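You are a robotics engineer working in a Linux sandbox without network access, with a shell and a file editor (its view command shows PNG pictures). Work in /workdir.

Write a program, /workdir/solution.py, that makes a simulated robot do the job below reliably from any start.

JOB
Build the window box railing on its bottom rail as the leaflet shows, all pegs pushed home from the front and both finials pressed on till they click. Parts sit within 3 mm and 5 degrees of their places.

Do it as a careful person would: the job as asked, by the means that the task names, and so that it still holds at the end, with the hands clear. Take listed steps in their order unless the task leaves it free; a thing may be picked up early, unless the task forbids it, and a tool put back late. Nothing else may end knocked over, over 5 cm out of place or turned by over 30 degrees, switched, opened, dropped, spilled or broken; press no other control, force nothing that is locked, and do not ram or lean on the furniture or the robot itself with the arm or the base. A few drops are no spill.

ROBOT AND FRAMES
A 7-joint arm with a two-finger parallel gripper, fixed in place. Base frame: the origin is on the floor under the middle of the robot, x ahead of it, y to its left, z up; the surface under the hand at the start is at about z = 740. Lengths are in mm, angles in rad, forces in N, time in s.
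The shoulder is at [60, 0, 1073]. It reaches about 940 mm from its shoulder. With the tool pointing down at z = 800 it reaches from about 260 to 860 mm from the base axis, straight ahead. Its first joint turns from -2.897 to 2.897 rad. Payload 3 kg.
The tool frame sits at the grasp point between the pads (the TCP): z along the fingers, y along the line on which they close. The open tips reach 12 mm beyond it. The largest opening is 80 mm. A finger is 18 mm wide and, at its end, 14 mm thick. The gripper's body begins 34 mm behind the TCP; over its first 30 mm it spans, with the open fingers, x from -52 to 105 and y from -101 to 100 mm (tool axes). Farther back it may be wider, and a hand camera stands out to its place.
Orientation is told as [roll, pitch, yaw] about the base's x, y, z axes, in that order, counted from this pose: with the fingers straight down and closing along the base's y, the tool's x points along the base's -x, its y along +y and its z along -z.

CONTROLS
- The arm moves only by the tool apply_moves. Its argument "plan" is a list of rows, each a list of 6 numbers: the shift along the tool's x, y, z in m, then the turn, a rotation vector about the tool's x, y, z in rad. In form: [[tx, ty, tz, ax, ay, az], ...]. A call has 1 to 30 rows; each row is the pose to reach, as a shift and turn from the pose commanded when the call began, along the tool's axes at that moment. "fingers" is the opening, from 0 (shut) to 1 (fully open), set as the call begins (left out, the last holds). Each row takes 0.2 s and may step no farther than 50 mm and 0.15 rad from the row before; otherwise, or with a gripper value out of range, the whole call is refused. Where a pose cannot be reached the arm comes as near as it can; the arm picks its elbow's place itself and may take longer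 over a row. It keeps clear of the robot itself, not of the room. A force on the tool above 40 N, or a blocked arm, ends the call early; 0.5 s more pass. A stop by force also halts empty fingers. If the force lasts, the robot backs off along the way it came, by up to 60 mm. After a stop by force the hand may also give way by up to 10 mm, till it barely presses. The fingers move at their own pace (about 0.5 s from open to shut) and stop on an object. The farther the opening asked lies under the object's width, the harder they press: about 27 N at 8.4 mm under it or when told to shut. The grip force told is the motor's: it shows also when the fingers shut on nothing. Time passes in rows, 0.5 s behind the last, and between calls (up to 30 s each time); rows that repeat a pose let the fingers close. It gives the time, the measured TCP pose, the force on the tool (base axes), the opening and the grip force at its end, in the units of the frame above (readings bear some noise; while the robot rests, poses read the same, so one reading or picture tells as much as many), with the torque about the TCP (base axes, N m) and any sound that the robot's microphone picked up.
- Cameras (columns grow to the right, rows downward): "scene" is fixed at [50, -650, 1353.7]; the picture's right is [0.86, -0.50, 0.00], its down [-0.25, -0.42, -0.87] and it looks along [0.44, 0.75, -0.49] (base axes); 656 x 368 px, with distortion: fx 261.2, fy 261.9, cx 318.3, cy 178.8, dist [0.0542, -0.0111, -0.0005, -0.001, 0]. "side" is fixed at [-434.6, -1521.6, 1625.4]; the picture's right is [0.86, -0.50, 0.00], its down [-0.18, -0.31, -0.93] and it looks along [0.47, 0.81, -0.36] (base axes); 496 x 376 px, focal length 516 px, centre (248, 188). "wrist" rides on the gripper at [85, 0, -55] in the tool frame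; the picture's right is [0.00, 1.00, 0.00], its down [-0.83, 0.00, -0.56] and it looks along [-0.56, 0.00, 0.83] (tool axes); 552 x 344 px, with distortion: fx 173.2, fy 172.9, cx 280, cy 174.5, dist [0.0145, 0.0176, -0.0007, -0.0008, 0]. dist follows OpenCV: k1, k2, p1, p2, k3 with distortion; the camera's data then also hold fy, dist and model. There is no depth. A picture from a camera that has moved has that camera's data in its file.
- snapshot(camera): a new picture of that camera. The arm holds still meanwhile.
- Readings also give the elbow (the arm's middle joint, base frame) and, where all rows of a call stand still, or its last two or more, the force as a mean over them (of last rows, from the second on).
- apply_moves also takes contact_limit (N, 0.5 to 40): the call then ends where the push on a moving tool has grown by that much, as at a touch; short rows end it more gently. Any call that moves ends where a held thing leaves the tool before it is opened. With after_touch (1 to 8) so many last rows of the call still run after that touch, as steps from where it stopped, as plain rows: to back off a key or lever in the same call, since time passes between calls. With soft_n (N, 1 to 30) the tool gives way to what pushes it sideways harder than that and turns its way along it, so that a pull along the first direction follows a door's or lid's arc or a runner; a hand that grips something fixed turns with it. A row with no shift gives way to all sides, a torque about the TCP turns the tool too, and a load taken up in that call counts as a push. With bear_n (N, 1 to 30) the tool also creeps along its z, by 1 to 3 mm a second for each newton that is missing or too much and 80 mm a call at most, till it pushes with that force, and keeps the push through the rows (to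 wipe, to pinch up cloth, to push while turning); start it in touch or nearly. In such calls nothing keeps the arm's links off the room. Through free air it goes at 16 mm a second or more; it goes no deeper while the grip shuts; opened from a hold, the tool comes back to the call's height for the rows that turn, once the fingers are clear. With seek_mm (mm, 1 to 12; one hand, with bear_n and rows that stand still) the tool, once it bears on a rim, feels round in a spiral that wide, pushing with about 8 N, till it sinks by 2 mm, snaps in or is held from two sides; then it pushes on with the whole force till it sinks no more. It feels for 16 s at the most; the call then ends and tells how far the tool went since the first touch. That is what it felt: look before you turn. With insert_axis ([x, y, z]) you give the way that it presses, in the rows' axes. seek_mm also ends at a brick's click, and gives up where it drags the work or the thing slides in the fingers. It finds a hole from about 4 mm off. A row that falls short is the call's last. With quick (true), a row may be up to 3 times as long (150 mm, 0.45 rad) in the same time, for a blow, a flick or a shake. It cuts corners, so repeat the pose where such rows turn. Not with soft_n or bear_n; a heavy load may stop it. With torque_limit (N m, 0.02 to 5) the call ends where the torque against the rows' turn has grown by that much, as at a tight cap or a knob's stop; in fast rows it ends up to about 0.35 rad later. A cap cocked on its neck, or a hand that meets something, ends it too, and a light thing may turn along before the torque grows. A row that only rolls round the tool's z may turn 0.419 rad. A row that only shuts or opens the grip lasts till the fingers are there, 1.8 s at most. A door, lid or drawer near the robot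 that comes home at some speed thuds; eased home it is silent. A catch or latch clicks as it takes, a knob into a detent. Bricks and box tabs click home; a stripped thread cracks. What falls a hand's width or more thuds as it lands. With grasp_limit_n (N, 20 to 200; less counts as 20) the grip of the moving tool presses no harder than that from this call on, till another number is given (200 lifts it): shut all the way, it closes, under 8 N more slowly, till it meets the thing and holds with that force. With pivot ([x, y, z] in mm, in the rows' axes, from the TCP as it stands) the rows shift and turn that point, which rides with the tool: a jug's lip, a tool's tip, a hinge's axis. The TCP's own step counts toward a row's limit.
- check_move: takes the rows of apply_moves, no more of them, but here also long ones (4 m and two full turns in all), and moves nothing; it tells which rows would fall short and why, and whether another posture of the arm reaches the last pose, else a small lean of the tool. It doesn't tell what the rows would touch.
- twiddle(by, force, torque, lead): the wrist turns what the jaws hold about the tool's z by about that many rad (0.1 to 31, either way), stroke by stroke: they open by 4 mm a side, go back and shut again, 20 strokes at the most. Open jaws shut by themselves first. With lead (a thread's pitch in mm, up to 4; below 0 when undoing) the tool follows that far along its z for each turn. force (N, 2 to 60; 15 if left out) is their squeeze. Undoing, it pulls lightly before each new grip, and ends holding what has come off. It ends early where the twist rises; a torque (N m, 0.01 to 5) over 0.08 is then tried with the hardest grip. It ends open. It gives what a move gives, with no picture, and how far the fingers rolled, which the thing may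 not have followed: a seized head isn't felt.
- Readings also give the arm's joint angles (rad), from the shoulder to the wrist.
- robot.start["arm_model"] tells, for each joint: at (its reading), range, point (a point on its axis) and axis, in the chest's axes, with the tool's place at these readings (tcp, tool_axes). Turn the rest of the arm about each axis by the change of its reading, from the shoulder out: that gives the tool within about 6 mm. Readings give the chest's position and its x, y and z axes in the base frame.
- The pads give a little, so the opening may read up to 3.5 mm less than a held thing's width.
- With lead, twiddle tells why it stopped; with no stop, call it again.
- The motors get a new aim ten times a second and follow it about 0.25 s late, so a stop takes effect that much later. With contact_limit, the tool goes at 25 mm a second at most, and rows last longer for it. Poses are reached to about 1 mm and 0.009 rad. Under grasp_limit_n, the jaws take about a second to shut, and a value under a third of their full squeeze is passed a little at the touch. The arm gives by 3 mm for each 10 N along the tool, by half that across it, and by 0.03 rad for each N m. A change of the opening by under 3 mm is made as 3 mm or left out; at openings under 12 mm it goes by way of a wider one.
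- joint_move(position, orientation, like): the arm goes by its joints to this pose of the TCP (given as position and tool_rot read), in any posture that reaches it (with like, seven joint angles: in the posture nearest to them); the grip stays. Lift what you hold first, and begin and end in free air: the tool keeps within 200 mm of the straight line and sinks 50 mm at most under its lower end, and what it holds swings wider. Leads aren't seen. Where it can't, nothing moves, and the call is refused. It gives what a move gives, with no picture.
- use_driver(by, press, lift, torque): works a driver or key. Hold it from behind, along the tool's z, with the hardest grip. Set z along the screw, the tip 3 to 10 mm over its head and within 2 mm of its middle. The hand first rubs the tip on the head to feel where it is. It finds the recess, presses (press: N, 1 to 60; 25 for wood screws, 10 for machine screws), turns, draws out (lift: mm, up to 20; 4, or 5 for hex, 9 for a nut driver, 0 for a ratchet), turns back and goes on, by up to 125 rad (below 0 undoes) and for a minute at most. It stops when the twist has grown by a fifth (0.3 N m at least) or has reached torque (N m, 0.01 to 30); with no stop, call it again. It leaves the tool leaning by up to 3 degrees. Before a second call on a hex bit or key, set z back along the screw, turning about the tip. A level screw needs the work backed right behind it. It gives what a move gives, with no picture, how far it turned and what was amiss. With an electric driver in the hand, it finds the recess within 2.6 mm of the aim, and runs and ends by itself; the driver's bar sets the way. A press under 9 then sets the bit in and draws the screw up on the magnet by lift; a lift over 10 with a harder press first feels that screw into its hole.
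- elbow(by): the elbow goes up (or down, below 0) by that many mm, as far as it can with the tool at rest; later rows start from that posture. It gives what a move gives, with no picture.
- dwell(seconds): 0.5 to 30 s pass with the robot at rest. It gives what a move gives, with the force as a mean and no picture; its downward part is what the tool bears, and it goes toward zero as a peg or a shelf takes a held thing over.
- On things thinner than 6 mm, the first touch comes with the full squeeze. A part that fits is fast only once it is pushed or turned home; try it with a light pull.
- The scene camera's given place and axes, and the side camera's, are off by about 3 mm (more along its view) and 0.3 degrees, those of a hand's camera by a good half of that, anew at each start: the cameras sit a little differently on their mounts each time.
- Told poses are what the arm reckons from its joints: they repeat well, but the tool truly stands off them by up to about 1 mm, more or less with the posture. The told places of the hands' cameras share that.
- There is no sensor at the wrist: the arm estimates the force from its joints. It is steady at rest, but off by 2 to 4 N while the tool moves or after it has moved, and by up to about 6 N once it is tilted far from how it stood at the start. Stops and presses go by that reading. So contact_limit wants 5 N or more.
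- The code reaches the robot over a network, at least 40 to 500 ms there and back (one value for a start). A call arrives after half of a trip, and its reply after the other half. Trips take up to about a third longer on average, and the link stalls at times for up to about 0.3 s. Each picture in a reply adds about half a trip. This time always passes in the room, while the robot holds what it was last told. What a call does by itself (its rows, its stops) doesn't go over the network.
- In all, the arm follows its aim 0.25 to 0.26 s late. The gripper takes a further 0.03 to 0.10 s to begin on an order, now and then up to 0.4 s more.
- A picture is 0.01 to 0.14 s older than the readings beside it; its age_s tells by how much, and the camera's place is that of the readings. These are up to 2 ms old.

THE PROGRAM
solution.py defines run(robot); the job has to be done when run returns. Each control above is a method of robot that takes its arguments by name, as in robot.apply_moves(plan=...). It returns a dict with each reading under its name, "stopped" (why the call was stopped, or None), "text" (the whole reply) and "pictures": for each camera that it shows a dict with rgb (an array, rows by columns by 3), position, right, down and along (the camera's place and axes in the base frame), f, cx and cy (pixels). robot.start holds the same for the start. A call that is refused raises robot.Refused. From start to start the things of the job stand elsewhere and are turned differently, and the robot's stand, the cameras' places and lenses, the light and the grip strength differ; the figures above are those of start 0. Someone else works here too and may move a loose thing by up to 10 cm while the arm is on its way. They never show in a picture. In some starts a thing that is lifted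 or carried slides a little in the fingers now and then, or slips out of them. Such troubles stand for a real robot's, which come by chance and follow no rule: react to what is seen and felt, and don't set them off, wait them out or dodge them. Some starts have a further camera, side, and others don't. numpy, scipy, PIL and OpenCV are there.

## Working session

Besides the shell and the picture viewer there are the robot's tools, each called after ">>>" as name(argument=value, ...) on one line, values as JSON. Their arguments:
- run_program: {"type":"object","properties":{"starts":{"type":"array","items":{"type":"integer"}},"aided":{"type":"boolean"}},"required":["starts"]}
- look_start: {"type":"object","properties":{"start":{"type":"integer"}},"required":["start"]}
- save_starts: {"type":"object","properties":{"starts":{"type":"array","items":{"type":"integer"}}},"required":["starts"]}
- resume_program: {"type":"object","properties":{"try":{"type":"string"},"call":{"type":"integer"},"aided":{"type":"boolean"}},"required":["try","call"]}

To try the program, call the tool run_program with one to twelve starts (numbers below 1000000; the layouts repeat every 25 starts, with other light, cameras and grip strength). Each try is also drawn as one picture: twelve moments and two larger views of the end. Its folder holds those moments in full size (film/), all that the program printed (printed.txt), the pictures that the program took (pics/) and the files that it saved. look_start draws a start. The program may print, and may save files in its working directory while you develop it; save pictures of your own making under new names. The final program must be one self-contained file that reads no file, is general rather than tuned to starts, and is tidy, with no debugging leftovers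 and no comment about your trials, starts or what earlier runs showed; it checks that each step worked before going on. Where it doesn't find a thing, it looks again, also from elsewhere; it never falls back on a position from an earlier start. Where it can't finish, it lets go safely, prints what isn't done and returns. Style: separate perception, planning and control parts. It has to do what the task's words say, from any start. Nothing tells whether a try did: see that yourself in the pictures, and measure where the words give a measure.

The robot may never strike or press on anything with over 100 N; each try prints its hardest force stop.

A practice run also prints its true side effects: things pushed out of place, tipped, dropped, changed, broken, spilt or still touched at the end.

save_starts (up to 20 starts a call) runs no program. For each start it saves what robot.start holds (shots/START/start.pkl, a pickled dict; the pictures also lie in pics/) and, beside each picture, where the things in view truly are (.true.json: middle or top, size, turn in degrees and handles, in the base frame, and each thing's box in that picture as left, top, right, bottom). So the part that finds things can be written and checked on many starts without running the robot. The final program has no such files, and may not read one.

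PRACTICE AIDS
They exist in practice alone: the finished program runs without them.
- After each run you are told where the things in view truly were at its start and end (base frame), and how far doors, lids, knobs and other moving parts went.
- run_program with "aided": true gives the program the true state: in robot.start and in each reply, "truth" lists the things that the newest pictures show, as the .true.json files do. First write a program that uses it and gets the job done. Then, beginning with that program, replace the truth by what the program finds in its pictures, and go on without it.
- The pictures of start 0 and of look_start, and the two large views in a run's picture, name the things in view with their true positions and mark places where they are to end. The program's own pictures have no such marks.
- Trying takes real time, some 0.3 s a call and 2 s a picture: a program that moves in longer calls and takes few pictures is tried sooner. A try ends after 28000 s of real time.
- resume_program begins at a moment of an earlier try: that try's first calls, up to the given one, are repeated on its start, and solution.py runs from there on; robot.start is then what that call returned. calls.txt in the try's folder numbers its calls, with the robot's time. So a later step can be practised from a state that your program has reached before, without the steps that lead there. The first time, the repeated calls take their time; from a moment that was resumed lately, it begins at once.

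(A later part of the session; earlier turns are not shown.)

```bash
cd /workdir && cat src/e_control.py
```

```text
# ======================================================================================
# CONTROL
# ======================================================================================

BENCH_HEIGHT = 740.0

# Viewpoints: the point looked at, and the camera's distance, elevation and azimuth in degrees.
SURVEY = (((-60, 310, 0), 400, 75, 0), ((-80, 100, 0), 400, 65, 70), ((-60, -260, 0), 380, 68, 75),
          ((170, -320, 0), 390, 70, 55), ((130, -320, 0), 380, 65, 0), ((-130, -300, 0), 350, 85, 0),
          ((110, -330, 0), 390, 72, -65), ((-90, -200, 0), 390, 65, -70), ((-60, 0, 0), 360, 78, 0))
CLOSE_SEARCH = (((-200, 330, 0), 290, 80, 20), ((120, 330, 0), 380, 72, 0), ((60, 120, 0), 370, 86, -70),
                ((60, -120, 0), 370, 86, 70), ((-80, 130, 20), 290, 55, 0), ((-80, -110, 20), 290, 55, 0),
                ((-200, -120, 0), 290, 88, 0), ((-70, -330, 0), 250, 60, 20), ((-160, -340, 0), 260, 75, -50),
                ((170, -340, 0), 280, 80, 25))
INSPECTION = (((-20, -170, 150), 270, 35, 20), ((-20, 0, 140), 300, 40, 0), ((-20, 170, 150), 270, 40, 15))

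# Where to try when a part misses a mouth, in steps across and along the line the fingers close on.
HOPS = ((0, 0), (1, 0), (-1, 0), (0, 1), (0, -1), (2, 0), (-2, 0), (1, 1), (-1, -1), (1, -1), (-1, 1), (3, 0), (-3, 0))
TOUCH = 8.0          # the push that counts as a touch, in N
EMPTY = 3.5          # the fingers hold nothing when they shut further than this
HOME = 2.0           # a part that is found farther than this from home is pressed
NEARLY_HOME = 2.8    # and one that is farther than this afterwards is not in place
STRAYED = 0.3        # how far a joint may be from where a route would have it
ROUNDS = 16          # how many moves and setbacks one seat may take


class Setback(Exception):
    """Something did not go as planned; the robot can look again and try anew."""


class Refusal(Setback):
    """The robot would not make a move."""


class Arm:
    """The robot's controls and readings, told in the bench's frame."""

    def __init__(self, robot):
        self.robot, self.reading = robot, robot.start
        self.frame, self.mount = np.eye(4), np.eye(4)
        self.aim = self.tool     # the pose that the arm was last told to hold
        self.clicks, self.traits = 0, []

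    @property
    def tool(self):
        rotation = Rotation.from_euler("xyz", self.reading["tool_rot"]).as_matrix()
        return inverse(self.frame) @ pose(rotation, self.reading["position"]) @ TOOL_DOWN

    @property
    def joints(self):
        return np.array(self.reading["joint angles"])

    @property
    def opening(self):
        return self.reading["gripper_width"]

    @property
    def slant(self):
        """The angle from the tool's z toward its x that points most nearly down."""
        return np.arctan2(-self.tool[2, 0], -self.tool[2, 2])

    @property
    def hindrance(self):
        return self.reading["stopped"] or "it fell short"

    def reframe(self, frame):
        self.frame, self.aim = self.frame @ frame, inverse(frame) @ self.aim

    def command(self, control, **arguments):
        """Run a control; True if it ran to its end and no row fell short."""
        try:
            self.reading = control(**arguments)
        except self.robot.Refused as refusal:
            raise Refusal(f"a move was refused: {refusal}") from None
        self.clicks += any(sound in str(self.reading.get("heard")) for sound in ("snap", "click"))
        return not self.reading["stopped"] and "short by" not in self.reading["text"]

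    def slide(self, target, step, **limits):
        """Go straight to a pose in rows of a given length; True unless something stops the tool."""
        distance, angle = apart(self.aim, target)
        count = 1 + int(max(distance / step, angle / 0.12))
        for poses in np.array_split(between(self.aim, target, np.arange(1, count + 1) / count), 1 + count // 31):
            rows = to_twist(inverse(self.aim) @ poses) * np.repeat([1e-3, 1], 3)
            if not self.command(self.robot.apply_moves, plan=rows.tolist(), **limits):
                line = between(self.aim, poses[-1], np.linspace(0, 1, 400))
                distance, angle = apart(self.tool, line)
                self.aim = line[np.argmin(distance + 30 * angle)] if distance.min() < 4 else self.tool
                if "left the tool" in self.hindrance:
                    raise Setback("the part has slipped out")
                return False
            self.aim = poses[-1]
        return True

    def go(self, target, step=30.0):
        """Go straight through free air."""
        if not self.slide(target, step) or apart(self.tool, target)[0] > 12:
            raise Setback(f"the arm was stopped: {self.hindrance}")

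    def edge_in(self, target, distance=30.0):
        """Go straight to a pose, and the last of the way so warily that a touch does no harm."""
        before, length = self.aim, apart(self.aim, target)[0]
        if length > distance + 8:
            self.go(between(before, target, 1 - distance / length), 22.0)
        for _ in range(6):
            left = apart(self.tool, target)[0]
            if self.slide(target, 5.0, contact_limit=1.5 * TOUCH):
                return
            if left - apart(self.tool, target)[0] < 1:
                break
        self.go(between(self.aim, before, 0.5), 8.0)
        raise Setback("something is in the way")

    def line_up(self, target):
        """Go to a pose, and make up for it if the arm sags or has drifted."""
        self.go(target, 12.0)
        if apart(self.tool, target)[0] > 1.0:
            self.go(moved(self.aim, (target - self.tool)[:3, 3] * 0.8))

    def feel(self, target, way, force, beyond=0.0):
        """Go along a way till level with a pose, or till a push bars it; gives how far short the tool stops.

        The arm sometimes feels a push where there is none, so only one that lasts counts.
        """
        short = (target - self.tool)[:3, 3] @ way
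        end = moved(self.aim, (short + beyond) * way)
        for attempt in range(8):
            arrived = self.slide(end, 3.0, contact_limit=force)
            before, short = short, (target - self.tool)[:3, 3] @ way
            if arrived or short < 0.3 or (attempt and before - short < 0.8):
                break
        return short

    def swing(self, tool, joints):
        """Go by the joints to a posture."""
        told = self.frame @ tool
        orientation = Rotation.from_matrix((told @ TOOL_DOWN)[:3, :3]).as_euler("xyz")
        arrived = self.command(self.robot.joint_move, position=told[:3, 3].tolist(),
                               orientation=orientation.tolist(), like=joints.tolist())
        self.aim = tool if arrived else self.tool
        if not arrived:
            raise Setback(f"the arm was stopped: {self.hindrance}")

    def set_fingers(self, opening):
        self.command(self.robot.apply_moves, plan=[[0.0] * 6], fingers=float(np.clip(opening / WIDEST, 0, 1)))

    def view_of(self, picture):
        self.traits.append(camera_traits(picture["rgb"]))
        hand = [Body(HAND_BODY, self.tool)] + [Body(FINGER, jaw) for jaw in jaws(self.tool, self.opening)]
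        view = View(picture, hand, np.median(self.traits[:12], 0))
        view.pose = inverse(self.frame) @ view.pose @ self.mount
        return view

    def look(self):
        return self.view_of(self.robot.snapshot(camera="wrist")["pictures"]["wrist"])


class Builder:
    """Carries out the leaflet's steps, checking each one."""

    def __init__(self, robot):
        self.arm = Arm(robot)
        self.random = np.random.default_rng(1)
        self.scene = Scene(self.random)
        self.planner = None
        self.held, self.grip = None, None   # the part in the fingers, and its pose in the tool's frame
        self.width, self.slant = 0.0, 0.0   # its width there, and the tool's slant when it was last seen
        self.filled = {}          # the part that is home in each seat
        self.pressed = set()      # the seats whose parts have been pressed home
        self.disputed = []        # places where a close view did not show what the survey had found
        self.close_views = []     # such views, for the next survey

    # ---- getting about

    def move_frame(self, bench, views=()):
        """Adopt a better pose of the bench, given in the present frame."""
        self.arm.reframe(bench)
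        for view in views:
            view.reframe(bench)
        self.planner = Planner(Kinematics(self.arm.robot.start, self.arm.frame), self.scene.parts, self.random)

    def travel(self, tool, joints):
        """Take the hand, with what it holds, clear of everything to a pose in a posture near the one given."""
        arm, planner = self.arm, self.planner
        if not planner.in_line(arm.joints, tool, joints):
            for stride in (0.8, 0.8, 0.8, 0.55, 0.55, 0.4):
                goal = planner.posture(tool, joints)
                postures = planner.route(arm.joints, goal, arm.opening, self.held, self.grip, stride)
                if postures is not None and self.follow(postures):
                    break
            else:
                raise Setback("there is no free way for the arm")
        if self.held:
            arm.edge_in(tool)
        else:
            arm.go(tool, 22.0)

    def follow(self, postures):
        """Go along a route; False if the robot refuses a part of it, or takes another posture on the way."""
        frames = self.planner.arm.forward(postures)
        if apart(self.arm.tool, frames[0])[0] > 5:
            self.arm.go(frames[0])
        try:
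            for before, posture, frame in zip(postures, postures[1:], frames[1:]):
                if abs(self.arm.joints - before).max() > STRAYED:
                    return False
                self.arm.swing(frame, posture)
        except Refusal:
            return False
        return True

    # ---- looking

    def views_from(self, viewpoints):
        """Pictures from those of some viewpoints that the empty hand can get to."""
        views = []
        for spot in viewpoints:
            if vantage := self.planner.vantage(*spot, self.arm.joints):
                with suppress(Setback):
                    self.travel(vantage.tool, vantage.joints)
                    if self.arm.opening < WIDEST - 5:
                        self.arm.set_fingers(WIDEST)
                    views.append(self.arm.look())
        if not views:
            raise Setback("the camera cannot get a view")
        return views

    def find_bench(self):
        """Find the bench, calibrate the wrist camera on it and find the things on it."""
        pictures = self.arm.robot.start["pictures"]
        first, views = [self.arm.view_of(pictures["wrist"]), View(pictures["scene"])], []
        for _ in range(3):
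            self.move_frame(locate_bench(first + views[::4], BENCH_HEIGHT, self.random)[0])
            views = self.views_from(SURVEY)
            found, _ = Backdrop(views, []).best_poses(np.eye(4)[None], *bench_pattern(FIXED, 600, 12, self.random),
                                                      np.array([60, 60, 0, 0, 0, 0.12]), self.random)
            self.move_frame(found[0], views)
            bench, self.arm.mount, match = calibrate(views, FIXED)
            self.move_frame(bench)
            if match > 0.55:
                return self.take_stock(views)
            for view in views:
                view.reframe(inverse(self.arm.frame))
            self.move_frame(inverse(self.arm.frame))
            self.arm.mount = np.eye(4)
        raise Setback("the bottom rail is not found")

    def take_stock(self, views):
        """Find all the parts in some views of the whole bench, and look more closely for any that are not seen."""
        self.scene.update(views)
        if any(map(self.scene.missing, KINDS)):
            self.scene.update(views + self.views_from(CLOSE_SEARCH))
        for seat, part in list(self.filled.items()):
            if part not in self.scene.parts:
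                del self.filled[seat]

    def survey(self):
        close_views, self.close_views = self.close_views, []
        self.take_stock(self.views_from(SURVEY) + close_views)

    def check(self, part):
        """See where a part is: from where the hand stands or, failing that, from two more sides."""
        if not self.scene.confirm(part, [self.arm.look()], widely=False):
            spots = [(part.pose[:3, 3], 210, 55, azimuth) for azimuth in (-30, 30)]
            if not self.scene.confirm(part, self.views_from(spots)):
                self.scene.parts.remove(part)
                raise Setback(f"the {part.kind.name} is not where it should be")

    def recheck(self, part):
        """Look at a part just before taking it; one that a second survey found at the same place is trusted."""
        view, spot = self.arm.look(), part.pose[:3, 3]
        if self.scene.confirm(part, [view]):
            if part.kind is POST:
                self.scene.tell_ends(part, view)
        elif all(np.linalg.norm(spot - other) > 4 for other in self.disputed):
            self.disputed.append(spot)
            self.close_views = [view]
            self.scene.parts.remove(part)
            raise Setback(f"the {part.kind.name} is not where it was")

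    # ---- handling

    def pick(self, transfer):
        """Take a part up; False if it lies otherwise than was planned for."""
        arm, part, hold, planned = self.arm, transfer.part, transfer.pick, transfer.part.pose
        grasp = inverse(planned) @ hold.tool
        arm.set_fingers(self.planner.opening(hold.tool, hold.width, part))
        self.travel(hold.tool @ shift(z=-STAND_OFF), hold.joints)
        self.recheck(part)
        distance, angle = apart(planned, part.pose)
        if distance > 4 or angle > 0.1:
            return False
        tool = part.pose @ grasp
        arm.line_up(tool @ shift(z=-26))
        if arm.feel(tool, tool[:3, 2], TOUCH) > 2.5:
            self.let_go(arm.opening)
            raise Setback(f"the fingers met something at the {part.kind.name}")
        arm.set_fingers(0)
        if -4 < arm.opening - hold.width < 2:
            grasp = grasp @ from_twist(to_twist(inverse(tool) @ arm.tool) * [1, 0, 1, 0, 1, 0])
        elif transfer.seat is None and 6 < arm.opening < hold.width:
            grasp = settled_grasp(part.kind, grasp, arm.opening)
        else:
            self.let_go(max(hold.width, arm.opening) + 8)
            raise Setback(f"the fingers missed the {part.kind.name}")
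        self.held, self.grip, self.width, self.slant = part, inverse(grasp), arm.opening + PAD_GIVE, arm.slant
        arm.go(moved(arm.aim, transfer.lift), 8.0)
        return True

    def let_go(self, opening):
        """Open the fingers and draw them back."""
        self.arm.set_fingers(opening)
        self.held = None
        self.arm.go(self.arm.aim @ shift(z=-STAND_OFF), 10.0)

    def check_grip(self):
        """See whether the held part has slid in the fingers, and if so raise it again; True if it has not."""
        arm, part, narrowing = self.arm, self.held, self.width - PAD_GIVE - self.arm.opening
        if abs(narrowing) > 3:
            self.width = arm.opening + PAD_GIVE
            raise Setback(f"the {part.kind.name} has slipped")
        slants = np.linspace(arm.slant, self.slant, 1 + int(abs(arm.slant - self.slant) / 0.25))
        part.pose = believed = arm.tool @ self.grip
        self.scene.in_hand(part, arm.tool, arm.look(), slants, suspect=narrowing > 0.45)
        self.grip, self.slant = inverse(arm.tool) @ part.pose, arm.slant
        if part.pose is not believed:
            arm.go(moved(arm.aim, max((believed - part.pose)[2, 3], 0.0) * Z), 8.0)
        return part.pose is believed

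    def bring(self, seat, joints):
        """Carry the held part to the mouth of a seat; gives the pose that the part is to be let go at."""
        for _ in range(3):
            put = self.planner.put(self.held, self.grip, self.width, seat, joints)
            if put is None:
                break
            goal, joints = put.tool @ self.grip, put.joints
            self.travel(moved(put.tool, seat.travel), put.joints)
            if not seat.depth or self.check_grip():
                return goal
        raise Setback(f"the {self.held.kind.name} cannot be put in with this grip")

    def insert(self, seat, goal):
        """Feel for a seat's mouth with the held part and push it in; gives how far short of the goal it stops."""
        arm, stroke, beyond = self.arm, seat.depth - seat.short, 0.0 if seat.short else 3.0
        across, back = unit(cross(arm.tool[:3, 1], seat.way)), seat.travel
        for hop in seat.catch * np.array(HOPS[:seat.tries]) @ [across, cross(seat.way, across)]:
            tool = moved(goal, hop) @ inverse(self.grip)
            arm.line_up(moved(tool, back))
            short = arm.feel(tool, seat.way, TOUCH, beyond)
            if 1.5 < short < stroke - 2.5:
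                short = arm.feel(tool, seat.way, seat.force, beyond)
            if short < max(5.0, 0.5 * stroke):
                return max(short, 0.0)
            back = -(max(short, stroke) + 6) * seat.way
            arm.go(moved(arm.aim, back + short * seat.way), 8.0)
        raise Setback(f"the {self.held.kind.name} does not go in")

    def put(self, seat, joints):
        """Put the held part in a seat or on the bench, and see that it stays."""
        arm, part = self.arm, self.held
        goal, clicks = self.bring(seat, joints), arm.clicks
        if seat.depth:
            part.pose = moved(goal, -self.insert(seat, goal) * seat.way)
        else:
            arm.feel(goal @ inverse(self.grip), seat.way, TOUCH, 25.0)
            part.pose = moved(arm.tool @ self.grip, (goal - arm.tool @ self.grip)[2, 3] * Z)
        self.pressed.discard(seat)
        if seat.clicks and arm.clicks > clicks:
            self.pressed.add(seat)
        self.let_go(self.planner.opening(arm.tool, self.width, part))
        self.check(part)

    def set_down(self):
        """Put the held part on a free spot."""
        plan = self.planner.set_down(self.held, self.grip, self.width, self.arm.joints)
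        if plan is None:
            raise Setback(f"there is no place for the {self.held.kind.name}")
        try:
            self.put(plan[0], plan[1].joints)
        except Setback:
            self.planner.shunned.append(plan[1].tool)
            raise

    def transfer(self, transfer):
        """Take a part to its next place; a grasp that leads to a setback is shunned from then on."""
        hold = transfer.pick
        try:
            if self.pick(transfer):
                hold = transfer.put or hold
                self.check_grip()
                if transfer.seat:
                    self.put(transfer.seat, hold.joints)
                else:
                    self.set_down()
        except Setback:
            self.planner.shunned.append(hold.tool)
            raise

    def drag(self, drag):
        """Push a part over the bench with the shut fingertips, or bear on it and draw it."""
        arm, part, tool = self.arm, drag.part, drag.touch.tool
        self.planner.shunned.append(tool)
        arm.set_fingers(0)
        self.travel(tool @ shift(z=-STAND_OFF), drag.touch.joints)
        arm.line_up(tool @ shift(z=-26))
        if arm.feel(tool, tool[:3, 2], TOUCH, 3.0 * drag.bearing) < 5:
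            arm.slide(moved(arm.aim, -1.5 * drag.bearing * Z), 3.0)
            arm.slide(moved(arm.aim, drag.stroke), 4.0, contact_limit=20.0)
            part.pose = moved(part.pose, (arm.tool - tool)[:3, 3] * [1, 1, 0])
        arm.go(arm.aim @ shift(z=-25), 8.0)
        views = self.views_from(SURVEY)
        self.scene.parts.remove(part)
        self.take_stock(views)

    def press(self, part, seat, forces):
        """Press a part with the shut fingertips, ever harder, till it clicks or is home and yields no more."""
        arm, gap = self.arm, max(seat.misfit(part)[0], 0.0)
        home = Seat(moved(seat.pose, (part.pose - seat.pose)[:3, 3] + gap * seat.way), seat.way, hover=8.0)
        hold = self.planner.press(part, home, gap, arm.joints)
        if hold is None:
            raise Setback(f"the {part.kind.name} cannot be pressed")
        start, clicks = moved(hold.tool, -(gap + home.hover) * seat.way), arm.clicks
        arm.set_fingers(0)
        self.travel(start @ shift(z=-20), hold.joints)
        arm.line_up(start)
        short = gap + home.hover
        end = moved(arm.aim, (short + 20) * seat.way)
        for force in forces:
            arm.slide(end, 2.0, contact_limit=force)
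            before, short = short, (hold.tool - arm.tool)[:3, 3] @ seat.way
            if (arm.clicks > clicks) if seat.clicks else (before - short < 2.2 and short < 2.5):
                break
        part.pose = moved(part.pose, (gap - max(short, 0.0)) * seat.way)
        if arm.clicks > clicks or not seat.clicks:
            self.pressed.add(seat)
        arm.go(start, 8.0)
        arm.go(start @ shift(z=-STAND_OFF), 15.0)
        arm.set_fingers(40)
        self.check(part)

    def free_hand(self):
        """Set down whatever the fingers still hold; True if they are empty then."""
        for _ in range(5):
            with suppress(Setback):
                if self.held:
                    self.arm.set_fingers(0)
                if self.held and self.arm.opening < EMPTY:
                    self.scene.parts.remove(self.held)
                    self.held = None
                if self.held:
                    self.set_down()
        return not self.held

    # ---- the job

    def advance(self, kind, seat, round_number):
        """Do the next thing toward filling a seat."""
        part = next((part for part in self.scene.parts if part.kind is kind and seat.holds(part)), None)
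        if part is None:
            move = self.planner.next_move(kind, seat, round_number < ROUNDS / 2)
            if move is None:
                raise Setback(f"no {kind.name} can be brought in")
            return self.drag(move) if isinstance(move, Drag) else self.transfer(move)
        if seat.presses and seat not in self.pressed:
            return self.press(part, seat, seat.presses)
        if seat.misfit(part)[0] > HOME:
            self.press(part, seat, seat.presses or (15, 25))
        if seat.misfit(part)[0] < NEARLY_HOME:
            part.built, self.filled[seat] = True, part

    def inspect(self):
        """Look over what has been built, and open the seats again whose parts are not home."""
        views = self.views_from(INSPECTION)
        for seat, part in list(self.filled.items()):
            if self.scene.doubts(part, views) or (self.scene.confirm(part, views, doubt=1.0)
                                                  and seat.misfit(part)[0] > NEARLY_HOME):
                part.built = False
                del self.filled[seat]

    def open_seats(self):
        return [(name, kind, seat) for name, kind, seats in STEPS for seat in seats if seat not in self.filled]

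    def build(self):
        self.find_bench()
        rounds = Counter()
        while self.open_seats():
            _, kind, seat = self.open_seats()[0]
            rounds[seat] += 1
            if rounds[seat] > ROUNDS:
                raise Setback(f"a {kind.name} could not be put in its place")
            try:
                self.advance(kind, seat, rounds[seat])
                if not self.open_seats():
                    self.inspect()
            except Setback:
                holding = self.held
                if not self.free_hand():
                    raise
                if holding not in self.scene.parts:
                    self.survey()

    def leave(self):
        """Let go safely, take the hand clear, and tell what is not done."""
        with suppress(Setback):
            if self.planner and self.free_hand():
                self.views_from(SURVEY[-1:])
        undone = Counter(name for name, _, _ in self.open_seats())
        print("Not done:", ", ".join(f"{name} ({count} not in place)" for name, count in undone.items()))


def run(robot):
    builder = Builder(robot)
    try:
        builder.build()
    except Setback as setback:
        print(f"Giving up: {setback}.")
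        builder.leave()
    else:
        print("The railing is built.")
```

```bash
cd /workdir && cat src/c_perception.py
```

```text
# ======================================================================================
# PERCEPTION
# ======================================================================================

# How each material looks under neutral light: its tint (red less green, green less blue) at some
# levels of brightness, the spread of that tint, and the mean and spread of its brightness.
COLOURS = {
    OTHER: ({0: (3, 2), 255: (1, 2)}, (13, 14), (110, 70)),
    GREEN: ({0: (-8, 9), 25: (-17, 15), 55: (-22, 15), 120: (-27, 13)}, (4.5, 4.5), (60, 32)),
    BROWN: ({0: (10, 0), 24: (25, 20), 55: (39, 33), 110: (41, 19)}, (6, 8), (52, 27)),
    TAN: ({10: (13, 12), 35: (16, 33), 80: (22, 39), 200: (29, 50)}, (5, 6.5), (105, 52)),
    RED: ({0: (18, 0), 38: (77, 10), 60: (104, 10), 110: (116, 1)}, (15, 6), (50, 32)),
    CREAM: ({40: (8, 17), 220: (6, 22)}, (4, 4), (135, 58)),
    BLACK: ({0: (0, 0), 40: (-2, -4)}, (4.5, 5), (10, 15)),
    PAPER: ({0: (4, 4), 220: (0, 3)}, (4.5, 4.5), (180, 60)),
}
BURNT = 242
MOST_GAIN = 3.0
EDGE_NOISE, SWELLING = 0.6, 0.3
EDGE_WORTH = 20.0


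def colour_mixtures():
    """The share of each pure colour in the look of each material: shade, holes and print."""
    shares = 0.9 * np.eye(HAND + 1, len(COLOURS))
    shares[:, [OTHER, BLACK]] += 0.06, 0.04
    shares[PAPER, [PAPER, BROWN, TAN, RED]] = 0.65, 0.12, 0.08, 0.05
    shares[OTHER, [OTHER, PAPER, TAN, BROWN]] = 0.55, 0.2, 0.1, 0.05
    return shares


def camera_traits(rgb):
    """The tint that a camera gives to white and grey things, and its exposure where that is unusual."""
    pixels = np.asarray(rgb, np.float32).reshape(-1, 3)
    tints, (red, green, blue) = -np.diff(pixels), pixels.T
    pale = (abs(green - 180) < 60) & (abs(tints) < 26).all(1)
    bench = green[(2 * green - red - blue > 0.17 * green + 2) & (red < 1.12 * green) & (blue < green)]
    level = np.median(bench) if len(bench) > 500 else 75.0
    return np.r_[np.median(tints[pale], 0) if pale.any() else (0, 0), (level / np.clip(level, 45, 110)) ** 1.5]


def material_likelihoods(rgb, tint, exposure):
    """For each material, how well it accounts for each pixel's colour (log likelihood).

    A channel that is burnt out is taken to be as bright as the material would have it, and tells less.
    """
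    seen, burnt, pure = rgb.reshape(-1, 3).T / exposure, rgb.reshape(-1, 3).T > BURNT, []
    for knots, spreads, (mean, spread) in map(COLOURS.get, sorted(COLOURS)):
        def typical(brightness):
            return np.array([np.interp(brightness, list(knots), levels) + cast * np.minimum(brightness / 100, 1)
                             for levels, cast in zip(zip(*knots.values()), tint)])

        red, green, blue = seen
        blue = np.maximum(blue, burnt[2] * (mean - (1, 2) @ typical(mean) / 3))
        for _ in range(3 if exposure > 1 else 1):
            red_less_green, green_less_blue = typical((red + green + blue) / 3)
            green = np.maximum(seen[1], burnt[1] * (blue + green_less_blue))
            red = np.maximum(seen[0], burnt[0] * (green + red_less_green))
        brightness, widths = (red + green + blue) / 3, np.c_[[*spreads, spread]]
        errors = np.vstack([(red - green, green - blue) - typical(brightness), brightness - mean]) / widths
        widths = np.where(burnt, np.sqrt(widths * np.c_[[13, 14, 70]]), widths)
        pure.append(np.exp(-0.5 * np.square(errors).sum(0)) / widths.prod(0))
    return np.log(colour_mixtures() @ np.array(pure) + 1e-8).astype(np.float32)


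@dataclass(eq=False)
class Body:
    """A shape at a pose."""
    shape: Shape
    pose: np.ndarray


@dataclass(eq=False)
class Part(Body):
    """A part of the kit, where it is believed to be."""
    kind: Kind
    built: bool = False


FIXED = [Body(shape, np.eye(4)) for shape in FIXTURES]


@lru_cache
def pixel_rays(size, focal, centre, distortion):
    """The ray through each pixel of a camera, in its own axes and scaled to a depth of one."""
    pixels = np.stack(np.meshgrid(*map(np.arange, size)), -1).reshape(-1, 1, 2)
    flat = cv2.undistortPointsIter((pixels - np.array(centre)) / focal, np.eye(3), np.array(distortion),
                                   None, None, (3, 30, 1e-6))
    return np.c_[flat[:, 0], np.ones(len(flat))]


class View:
    """One picture with its camera; hand lists the bodies of the gripper that hide a part of it."""

    def __init__(self, picture, hand=(), traits=None):
        rgb = np.asarray(picture["rgb"], np.float32)
        *tint, exposure = camera_traits(rgb) if traits is None else traits
        self.rgb = rgb / np.float32(exposure ** 0.5)
        self.size = self.rgb.shape[1::-1]
        self.focal = picture["f"], picture.get("fy", picture["f"])
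        self.centre = picture["cx"] - 0.5, picture["cy"] - 0.5
        self.distortion = tuple(map(float, picture.get("dist", np.zeros(5))))
        axes = np.array([picture["right"], picture["down"], picture["along"]]).T
        self.pose = pose(Rotation.from_matrix(axes).as_matrix(), picture["position"])
        self.hand = list(hand)
        self.likelihood = material_likelihoods(rgb, tint, exposure)

    @property
    def eye(self):
        return self.pose[:3, 3]

    def reframe(self, frame):
        """Tell the camera's place in another frame, given that frame's pose in the present one."""
        for item in [self] + self.hand:
            item.pose = inverse(frame) @ item.pose

    def project(self, points):
        """Pixels and depths of points."""
        local = (points - self.eye) @ self.pose[:3, :3]
        depth = local[..., 2]
        x, y = (np.clip(local[..., k] / np.maximum(depth, 1e-3), -4, 4) for k in (0, 1))
        k1, k2, p1, p2, k3 = self.distortion
        r2 = np.minimum(x * x + y * y, 4.5)
        gain = 1 + r2 * (k1 + r2 * (k2 + r2 * k3)) + 2 * (p1 * y + p2 * x)
        return np.stack([x * gain + p2 * r2, y * gain + p1 * r2], -1) * self.focal + self.centre, depth

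    def rays(self, numbers=slice(None)):
        """The rays through the pixels with these numbers."""
        return pixel_rays(self.size, self.focal, self.centre, self.distortion)[numbers] @ self.pose[:3, :3].T

    def holds(self, pixels, border=0):
        x, y = pixels[..., 0], pixels[..., 1]
        return (x >= border) & (y >= border) & (x <= self.size[0] - 1 - border) & (y <= self.size[1] - 1 - border)

    def pixels_round(self, body):
        """The numbers of the pixels in a box that holds all of the body's picture."""
        pixels, depth = self.project(place(body.pose, body.shape.bounds.points))
        if depth.max() < 20:
            return np.zeros(0, int)
        pixels = pixels[depth >= 20]
        low = np.clip(pixels.min(0) - 12, 0, self.size).astype(int)
        high = np.clip(pixels.max(0) + 12, 0, self.size).astype(int)
        return (np.arange(low[1], high[1])[:, None] * self.size[0] + np.arange(low[0], high[0])).ravel()

    def gain(self, numbers, material, instead_of):
        """How much better one material accounts for these pixels than another."""
        gain = self.likelihood[material, numbers] - self.likelihood[instead_of, numbers]
        return np.clip(gain, -MOST_GAIN, MOST_GAIN)


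def cast(bodies, eye, rays):
    """What each ray meets first: its depth, its material and the number of its body."""
    depth = np.full(len(rays), np.inf)
    material, number = np.full(len(rays), OTHER), np.full(len(rays), -1)
    for k, body in enumerate(bodies):
        axes = body.pose[:3, :3]
        reach, stuff = body.shape.hit((eye - body.pose[:3, 3]) @ axes, rays @ axes)
        nearer = reach < depth
        depth[nearer], material[nearer], number[nearer] = reach[nearer], stuff[nearer], k
    return depth, material, number


def visible_edges(view, body, bodies):
    """The edge samples of a body that the view shows, with what lies on either side."""
    points, tangents, outward, kind, material = body.shape.edges(place(inverse(body.pose), view.eye))
    points = place(body.pose, points)
    tangents, outward = tangents @ body.pose[:3, :3].T, outward @ body.pose[:3, :3].T
    pixels, depth = view.project(points)
    across = unit(cross(points - view.eye, tangents))
    across *= np.sign((across * outward).sum(1))[:, None]
    along = view.project(points + 0.1 * tangents)[0] - pixels
    normals = unit(along[:, ::-1] * [1, -1])
    normals *= np.sign((normals * (view.project(points + 0.1 * across)[0] - pixels)).sum(1))[:, None]
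    keep = np.flatnonzero((depth > 20) & view.holds(pixels, 6)
                          & (np.linalg.norm(along, axis=1) * depth > 0.03 * view.focal[0]))
    rays = (points[keep] - view.eye) / depth[keep, None]
    step = across[keep] * 2.2 / view.focal[0]
    scene = [body] + [other for other in bodies if other is not body] + view.hand
    hits = cast(scene, view.eye, np.vstack([rays - step, rays, rays + step]))
    reach, stuff, number = (column.reshape(3, -1) for column in hits)
    hidden = (reach[1] < depth[keep] - 2.5) | ((number > 0) & (reach < depth[keep] - 8)).any(0) | (stuff == HAND).any(0)
    hidden |= (kind[keep] != RIM) & (reach[2] < depth[keep] - 8)
    keep, beyond = keep[~hidden], stuff[2][~hidden]
    return dict(index=keep, points=points[keep], pixels=pixels[keep], normals=normals[keep], kind=kind[keep],
                material=material[keep], beyond=beyond, depth=depth[keep])


def find_edges(view, edges, reach):
    """For each edge sample, how many pixels outward the picture shows it, and how surely."""
    steps = np.arange(-reach - 3, reach + 3.1, 0.5)
    normals = edges["normals"][:, None]
    line = edges["pixels"][:, None] + steps[:, None] * normals
    sideways = normals[..., ::-1] * [1, -1]
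    colour = sum(cv2.remap(view.rgb, (line + k * sideways).astype(np.float32), None, cv2.INTER_CUBIC,
                           borderMode=cv2.BORDER_REPLICATE) for k in (-0.8, 0, 0.8)) / 3
    slope = ndimage.gaussian_filter1d(colour, 1.2, axis=1, order=1) * 2
    strength = np.linalg.norm(slope, axis=2)
    strength[edges["kind"] == RIM] *= slope[edges["kind"] == RIM].sum(2) < 0
    peak = (strength >= np.roll(strength, 1, 1)) & (strength > np.roll(strength, -1, 1)) & (abs(steps) <= reach)
    best = (peak * strength * np.exp(-(steps / reach) ** 2)).argmax(1)
    rows = np.arange(len(best))
    before, top, after = (strength[rows, best + k] for k in (-1, 0, 1))
    offset = steps[best] + 0.25 * (after - before) / np.maximum(2 * top - before - after, 1e-6)
    return offset, peak[rows, best] * np.clip((top - 2.5) / 10, 0, 1)


def edge_equations(view, body, bodies, reach):
    """Weighted linear equations for the twist of a body, in its own frame, that fits its edges.

    A seventh unknown is how many pixels its outline looks swollen. Also tells how well each edge
    sample already lies on an edge of the picture.
    """
    edges = visible_edges(view, body, bodies)
    if not len(edges["points"]):
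        return np.zeros((0, 7)), np.zeros(0), np.zeros(0)
    offset, sure = find_edges(view, edges, reach)
    points, axes = edges["points"], body.pose[:3, :3]
    slope = np.stack([((view.project(points + 0.1 * axis)[0] - edges["pixels"]) * edges["normals"]).sum(1) / 0.1
                      for axis in axes.T], 1)
    rows = np.c_[slope, cross(place(inverse(body.pose), points), slope), edges["kind"] == OUTLINE]
    weight = np.sqrt(sure / (1 + (offset / (0.3 * reach)) ** 2)) / EDGE_NOISE
    return rows * weight[:, None], offset * weight, sure * np.exp(-(offset / (0.6 * reach)) ** 2)


def twist_map(frame):
    """The matrix that tells a twist given in a frame as a twist in that frame's parent."""
    axes = frame[:3, :3]
    return np.block([[axes, cross(frame[:3, 3], axes.T).T], [np.zeros((3, 3)), axes]])


def fit(body, views, bodies, spread=(8.0, 8.0, 8.0, 0.2, 0.2, 0.2), frame=None, reaches=(4, 3, 2, 2, 1.5)):
    """Move a body onto its edges in the views, and tell how well each edge sample then matches.

    spread is the doubt about its pose beforehand, as a twist in the given frame (or its own).
    """
    first = body.pose
    prior = twist_map(np.eye(4) if frame is None else inverse(frame) @ first) / np.array(spread)[:, None]
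    for reach in reaches:
        rows, offsets, match = map(np.concatenate, zip(*(edge_equations(view, body, bodies, reach) for view in views)))
        offsets = np.r_[offsets, -prior @ to_twist(inverse(first) @ body.pose), 0]
        system = np.vstack([rows, linalg.block_diag(prior, 1 / SWELLING)])
        body.pose = body.pose @ from_twist(np.linalg.lstsq(system, offsets, rcond=None)[0][:6])
    return match


def shown_pixels(view, body, bodies):
    """The numbers of the pixels that show a body, with its material and what lies behind it there."""
    numbers = view.pixels_round(body)
    depth, material, _ = cast([body], view.eye, view.rays(numbers))
    numbers, depth, material = (a[np.isfinite(depth)] for a in (numbers, depth, material))
    others = [other for other in bodies if other is not body] + view.hand
    behind, backdrop, _ = cast(others, view.eye, view.rays(numbers))
    shown = (depth < behind) & (backdrop != HAND)
    return numbers[shown], material[shown], backdrop[shown]


def support(body, views, bodies, most=MOST_GAIN):
    """How much better the views' colours are accounted for with the body than without it."""
    return sum(np.minimum(view.gain(*shown_pixels(view, body, bodies)), most).sum() for view in views)


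class Backdrop:
    """What the known bodies account for in some views, to score guesses at further things."""

    def __init__(self, views, bodies):
        self.views = views
        self.layers = [cast(list(bodies) + view.hand, view.eye, view.rays())[:2] for view in views]

    def add(self, body):
        for view, (depth, material) in zip(self.views, self.layers):
            numbers = view.pixels_round(body)
            reach, stuff, _ = cast([body], view.eye, view.rays(numbers))
            nearer = reach < depth[numbers]
            depth[numbers[nearer]], material[numbers[nearer]] = reach[nearer], stuff[nearer]

    def gain(self, points, materials):
        """The gain from having these materials at these points: a mean over the views that show each."""
        total, count = 0, 1.5
        for view, (depth, backdrop) in zip(self.views, self.layers):
            pixels, distance = view.project(points)
            shown = view.holds(pixels) & (distance > 20)
            numbers = ((pixels[..., 1] + 0.5).astype(int) * view.size[0] + (pixels[..., 0] + 0.5).astype(int)) * shown
            behind = backdrop[numbers]
            shown &= (distance < depth[numbers]) & (behind != HAND)
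            total = total + shown * view.gain(numbers, materials, behind)
            count = count + (shown & (behind != materials))
        return total / count

    def score(self, guesses, points, materials):
        placed = points @ np.swapaxes(guesses[..., :3, :3], -1, -2) + guesses[..., None, :3, 3]
        return self.gain(placed, materials).mean(-1)

    def best_poses(self, guesses, points, materials, spread, random):
< truncated lines 294-312 >
...he colours of what is fixed on it, and its score."""
    points, materials = bench_pattern(FIXED + [Body(LEAFLET.shape, LEAFLET_PLACE)], 330, 200, random)
    guesses = random_yaws(random, 30000)
    bearing = np.arctan2(guesses[:, 1, 0], guesses[:, 0, 0]) + random.uniform(-0.9, 0.9, len(guesses))
    distance = random.uniform(400, 850, len(guesses))
    guesses[:, :3, 3] = np.c_[distance * np.cos(bearing), distance * np.sin(bearing), np.full(len(guesses), height)]
    backdrop = Backdrop(views, [])
    scores = np.concatenate([backdrop.score(batch, points[::3], materials[::3])
                             for batch in np.array_split(guesses, 10)])
    found, scores = backdrop.best_poses(guesses[np.argsort(-scores)[:1000]], points, materials,
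                                        np.array([150, 150, 0, 0, 0, 0.4]), random)
    return found[0], scores[0]


def bench_pattern(bodies, count, margin, random):
    """Points on top of the bench and some bodies on it, with their materials, near to where the colour changes."""
    spots = np.stack(np.meshgrid(*map(np.arange, BENCH_LOW - 9, BENCH_HIGH - 80, (3, 3)), [0.0]), -1)[:, :, 0]
    eye = np.array([0.0, 0.0, 1e5])
    depth, material, _ = cast(bodies, eye, spots.reshape(-1, 3) - eye)
    colours, width = material.reshape(spots.shape[:2]), 1 + 2 * int(margin / 3)
    near = (ndimage.maximum_filter(colours, width) != ndimage.minimum_filter(colours, width)).ravel()
    chosen = np.concatenate([random.choice(np.flatnonzero(near & (material == stuff)), share * count // 9)
                             for stuff, share in ((GREEN, 3), (BROWN, 2), (TAN, 2), (PAPER, 1), (BLACK, 1))
                             if stuff in material])
    return eye + depth[chosen, None] * (spots.reshape(-1, 3)[chosen] - eye), material[chosen]


def calibrate(views, bodies, mount=np.eye(4)):
    """Fit the views to the landmarks' edges: where the bench is, and how the camera sits on the hand.

    Each view is corrected in place. Gives the bench's pose in the frame that the views had, the
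    camera's offset from its told pose, and the share of edge samples that match.
    """
    told = [view.pose @ inverse(mount) for view in views]
    spread = np.r_[30, 30, 10, 0.002, 0.002, 0.1, [1.5] * 3, [0.004] * 3, ([0.3] * 3 + [0.001] * 3) * len(views)]
    twists = np.zeros((2 + len(views), 6))
    twists[1] = to_twist(mount)
    for reach in (7, 5, 4, 3, 2, 2, 1.5, 1.5):
        system, offsets, matches = [np.diag(1 / spread)], [-twists.ravel() / spread], []
        for (k, view), landmark in itertools.product(enumerate(views), FIXED[:len(LANDMARKS)]):
            rows, offset, match = edge_equations(view, landmark, bodies, reach)
            block = np.zeros((len(rows), 2 + len(views), 6))
            block[:, 0] = rows[:, :6]
            block[:, 1] = block[:, 2 + k] = -rows[:, :6] @ twist_map(view.pose)
            system.append(block.reshape(len(rows), spread.size))
            offsets.append(offset)
            matches.append(match)
        twists += np.linalg.lstsq(np.vstack(system), np.concatenate(offsets), rcond=None)[0].reshape(-1, 6)
        bench, mount, *errors = from_twist(twists)
        for view, first, error in zip(views, told, errors):
            view.pose = inverse(bench) @ first @ mount @ error
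    for body in (body for view in views for body in view.hand):
        body.pose = inverse(bench) @ body.pose
    return bench, mount, np.concatenate(matches).mean()


def skin_points(shape, random, count=70):
    """Points just under a shape's surface, more of them toward its ends, with their materials."""
    low, high = shape.vertices.min(0), shape.vertices.max(0)
    shares = np.where(high - low > 100, random.beta(0.5, 0.5, (90 * count, 3)), random.random((90 * count, 3)))
    points = low + shares * (high - low)
    distances = np.array([solid.distance(points) for solid in shape.solids])
    skin = np.flatnonzero(abs(distances.min(0) + 1.5) < 1.2)[:count]
    return points[skin], np.array([solid.material for solid in shape.solids])[distances.argmin(0)[skin]]


def merit(body, guess, views, bodies, reach=2.5):
    """How well the colours and edges in the views bear out a body at a pose."""
    others = [other for other in bodies if other is not body]
    body = Body(body.shape, guess)
    match = np.concatenate([edge_equations(view, body, others, reach)[2] for view in views])
    return support(body, views, others, most=1.0) + EDGE_WORTH * (match - 0.35).sum()


def settle(part, views, bodies, guesses=None):
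    """Fit a part to the views, trying the poses that look much like the best of some guesses.

    Edges alone would not turn it end for end, slide it along its length or roll it over.
    """
    def fitted(guess):
        part.pose = guess
        fit(part, views, bodies)
        return part.pose

    def best(choices, reach=2.5):
        return max(choices, key=lambda guess: merit(part, guess, views, bodies, reach))

    found, results = best([fitted(guess) for guess in ([part.pose] if guesses is None else guesses)]), []
    ends = found, found @ part.kind.end_for_end
    for guess in [end for end in ends if end[2, 2] > -0.75] or ends:
        for changes in part.kind.lookalikes:
            guess = fitted(best(guess @ changes))
        results.append(fitted(guess))
    part.pose = best(results, 1.5)


def search(kind, backdrop, bodies, random):
    """The likeliest part of a kind among what the backdrop leaves unexplained."""
    points, materials = skin_points(kind.shape, random)
    spots = np.mgrid[-320:330:9, -470:490:9, 5:100:11].reshape(3, -1).T.astype(float)
    gain = backdrop.gain(spots, kind.shape.solids[0].material)
    seeds = spots[random.choice(np.argsort(-gain)[:kind.shape.vertices.std(0).max().astype(int) * 12], 3000)]
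    guesses = random_yaws(random, len(seeds)) @ np.array(kind.rests)[random.integers(len(kind.rests), size=len(seeds))]
    guesses[:, :3, 3] = seeds - (guesses[:, :3, :3] @ random.choice(points, len(seeds))[..., None])[..., 0]
    lowest = (guesses[:, 2, :3] @ kind.shape.vertices.T).min(1)
    guesses[:, 2, 3] = np.where(random.random(len(seeds)) < 0.5, -lowest, np.maximum(guesses[:, 2, 3], -lowest))
    size = np.linalg.norm(points, axis=1).max()
    spread = np.repeat([10 + size / 4, 0.1 + 30 / size], 3)
    found, _ = backdrop.best_poses(guesses, points, materials, spread, random)
    part = Part(kind.shape, found[0], kind)
    settle(part, backdrop.views, bodies, found)
    return part


def usual_places(kind):
    """For each place that is made for a kind of part, the poses that it may have there."""
    places = [[seat.backed(distance) for distance in np.arange(0, seat.short + 1, 4)] for seat in SEATS[kind]]
    return places + [[frame] for frame in TRAY_PLACES if kind is PEG]


def likeliest(kind, guesses, views, bodies):
    """A part at the best of some poses that are each nearly right or quite wrong."""
    part = Part(kind.shape, guesses[0], kind)
    part.pose = max(guesses, key=lambda guess: merit(part, guess, views, bodies))
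    fit(part, views, bodies, (1.5, 1.5, 1.5, 0.02, 0.02, 0.02), reaches=(2, 2, 1.5))
    return part


def boards_in_rack(backdrop, bodies):
    """The boards that stand or lean in the rack, told by the colours of their tops or else by their edges."""
    top = np.mgrid[0:1, -16:17:4, 62:75:4].reshape(3, -1).T
    leans = turn(np.outer(np.arange(-4, 5, 2), DEG * Y)) @ shift(z=78)
    boards = {}
    for x, y in RACK_SLOTS:
        guesses = shift(x, y, RACK_FLOOR) @ leans
        gains = [backdrop.score(guesses, top, kind.shape.solids[0].material) for kind in (HEART, FIR)]
        if np.max(gains) > 0.1 and all(np.linalg.norm(body.pose[:2, 3] - (x, y)) > 12 for body in bodies):
            kind = (HEART, FIR)[np.max(gains, 1).argmax()]
            boards[Part(kind.shape, guesses[np.max(gains, 0).argmax()], kind)] = np.max(gains)
    bodies = bodies + list(boards)
    for board in boards:
        guesses = shift(*board.pose[:3, 3]) @ shift(*board.pose[:3, 2] * -78) @ leans
        board.pose = max(guesses, key=lambda guess: merit(board, guess, backdrop.views, bodies))
        fit(board, backdrop.views, bodies, (2.0, 2.0, 0.5, 0.02, 0.04, 0.03), reaches=(2, 1.5))
    return [board for board in sorted(boards, key=boards.get, reverse=True)
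            if boards[board] > 0.6 or likeness(board, backdrop.views, bodies)[1] > 0.4]


def find_leaflet(backdrop, bodies, random):
    """The leaflet, which stands somewhere behind the rail."""
    level = np.array([1.0, 1.0, 0.0, 0.0, 0.0, 0.003])
    guesses = LEAFLET_PLACE @ from_twist(random.normal(size=(1000, 6)) * 60 * level)
    found, _ = backdrop.best_poses(guesses, *skin_points(LEAFLET.shape, random, 200), 60 * level, random)
    leaflet = Part(LEAFLET.shape, found[0], LEAFLET)
    fit(leaflet, backdrop.views, bodies, 20 * level + 1e-4, reaches=(7, 5, 4, 3, 2, 2))
    return leaflet


def likeness(body, views, bodies):
    """How well the views bear out a body: by colour and by edges (1 each at best), and on how many pixels."""
    gains, area = [], 0
    for view in views:
        numbers, material, _ = shown_pixels(view, body, bodies)
        inner = np.isin(numbers[:, None] + np.add.outer([-1, 1], [-view.size[0], view.size[0]]).ravel(), numbers).all(1)
        gains.append(np.minimum(view.gain(numbers[inner], material[inner], OTHER), 1.0))
        area += len(numbers)
    gains = np.concatenate(gains)
    match = np.concatenate([edge_equations(view, body, bodies, 2.5)[2] for view in views])
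    return gains.sum() / (len(gains) + 1), match.sum() / (len(match) + 1), area


class Scene:
    """What is believed about the loose things on the bench."""

    def __init__(self, random):
        self.parts, self.random = [], random

    @property
    def bodies(self):
        return FIXED + self.parts

    def missing(self, kind):
        return kind.count - sum(part.kind is kind for part in self.parts)

    def update(self, views):
        """Forget what is no longer where it was, fit the rest anew and search for what is missing.

        A part that was built in is given up only if it turns up elsewhere.
        """
        for part in self.parts:
            if part.kind is not LEAFLET:
                fit(part, views, self.bodies, (0.5, 0.5, 0.5, 0.01, 0.01, 0.01), reaches=(3, 2, 1.5))
        doubted = [part for part in self.parts if part.kind is LEAFLET or self.doubts(part, views)]
        self.parts[:] = [part for part in self.parts if part not in doubted]
        backdrop, found = Backdrop(views, self.bodies), []

        def adopt(part):
            self.parts.append(part)
            backdrop.add(part)

        adopt(find_leaflet(backdrop, self.bodies, self.random))
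        for board in boards_in_rack(backdrop, self.bodies):
            if self.missing(board.kind):
                adopt(board)
        for kind in KINDS:
            for guesses in usual_places(kind):
                if self.missing(kind) and self.vacant(guesses[0]):
                    part = likeliest(kind, guesses, views, self.bodies)
                    if self.believable(part, views, strictly=True):
                        adopt(part)
            for _ in range(self.missing(kind) + 2):
                if self.missing(kind):
                    part = search(kind, backdrop, self.bodies, self.random)
                    if self.believable(part, views):
                        adopt(part)
                        found.append(part)
        for part in found if len(found) > 1 else ():
            if part.kind is not PEG:
                settle(part, views, self.bodies)
        for part in doubted:
            if part.built and self.missing(part.kind) and self.vacant(part.pose):
                self.parts.append(part)

    def vacant(self, frame):
        return all(np.linalg.norm((frame - part.pose)[:3, 3]) > 12 for part in self.parts)

    def doubts(self, part, views):
        colour, edges, area = likeness(part, views, self.bodies)
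        return area > 250 and colour + edges < (0.3 if part.built else 0.9)

    def believable(self, part, views, strictly=False):
        """Whether the views show a part; a large one that glare has paled is told by its edges."""
        colour, edges, area = likeness(part, views, self.bodies)
        least_edges = 0.67 if part.kind is PEG else 0.6 if strictly else 0.4
        shown = (colour > 0.5 + 0.2 * strictly and edges > least_edges) or (area > 3000 and edges > 0.7)
        return shown and support(part, views, self.bodies) > max(300, area) and part.pose[1, 3] < 465

    def confirm(self, part, views, doubt=1.5, widely=True):
        """Fit a part to views from close by, if need be with a wider reach; False where they do not bear it out."""
        before = part.pose
        near, wide = (doubt, (5, 4, 3, 2, 1.5), 1.05), (4 * doubt, (12, 9, 7, 5, 4, 3, 2, 1.5), 1.35)
        for spread, reaches, enough in (near, wide) if widely else (near,):
            fit(part, views, self.bodies, np.repeat([spread, spread / 50], 3), reaches=reaches)
            colour, edges, _ = likeness(part, views, self.bodies)
            sunk = place(part.pose, part.shape.vertices)[:, 2].min() < -6
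            if colour > 0.2 and edges > 0.45 and colour + edges > enough and not sunk:
                return True
            part.pose = before
        return False

    def tell_ends(self, post, view):
        """Make sure, from close by, which way round a post lies."""
        rivals = [post.pose @ flip @ roll for flip in (np.eye(4), POST.end_for_end) for roll in turns_about(Z, 4)[:2]]
        post.pose = max(rivals, key=lambda guess: merit(post, guess, [view], self.bodies, 1.5))

    def in_hand(self, part, tool, view, slants, suspect):
        """See whether a held part has slid between the pads; it takes less to think so if the grip is suspect.

        slants tells, as angles from the tool's z toward its x, the ways that have been downward of late.
        """
        others, trials, figures = [body for body in self.bodies if body is not part], [], []
        for slant, depth in itertools.product(slants, range(0, 31, 3)):
            pads = tool @ turn(slant * Y)
            trials.append(trial := Body(part.shape, moved(part.pose, depth * pads[:3, 2])))
            fit(trial, [view], others, (0.5, 0.6, 1.0, 0.005, 0.008, 0.005), pads, (3, 2, 1.5))
            gains = np.minimum(view.gain(*shown_pixels(view, trial, others)), 1.0)
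            match = edge_equations(view, trial, others, 2.0)[2]
            figures.append((gains.sum(), len(gains), (match - 0.3).sum(), len(match)))
        colour, area, edges, length = np.transpose(figures)
        scores = 0.6 * colour / (area.mean() + 1) + edges / (length.mean() + 1)
        best, (margin, least) = trials[scores.argmax()].pose, (0.12, 4.5) if suspect else (0.25, 9.5)
        if scores.max() > scores[0] + margin and apart(best, part.pose)[0] > least:
            part.pose = best
```

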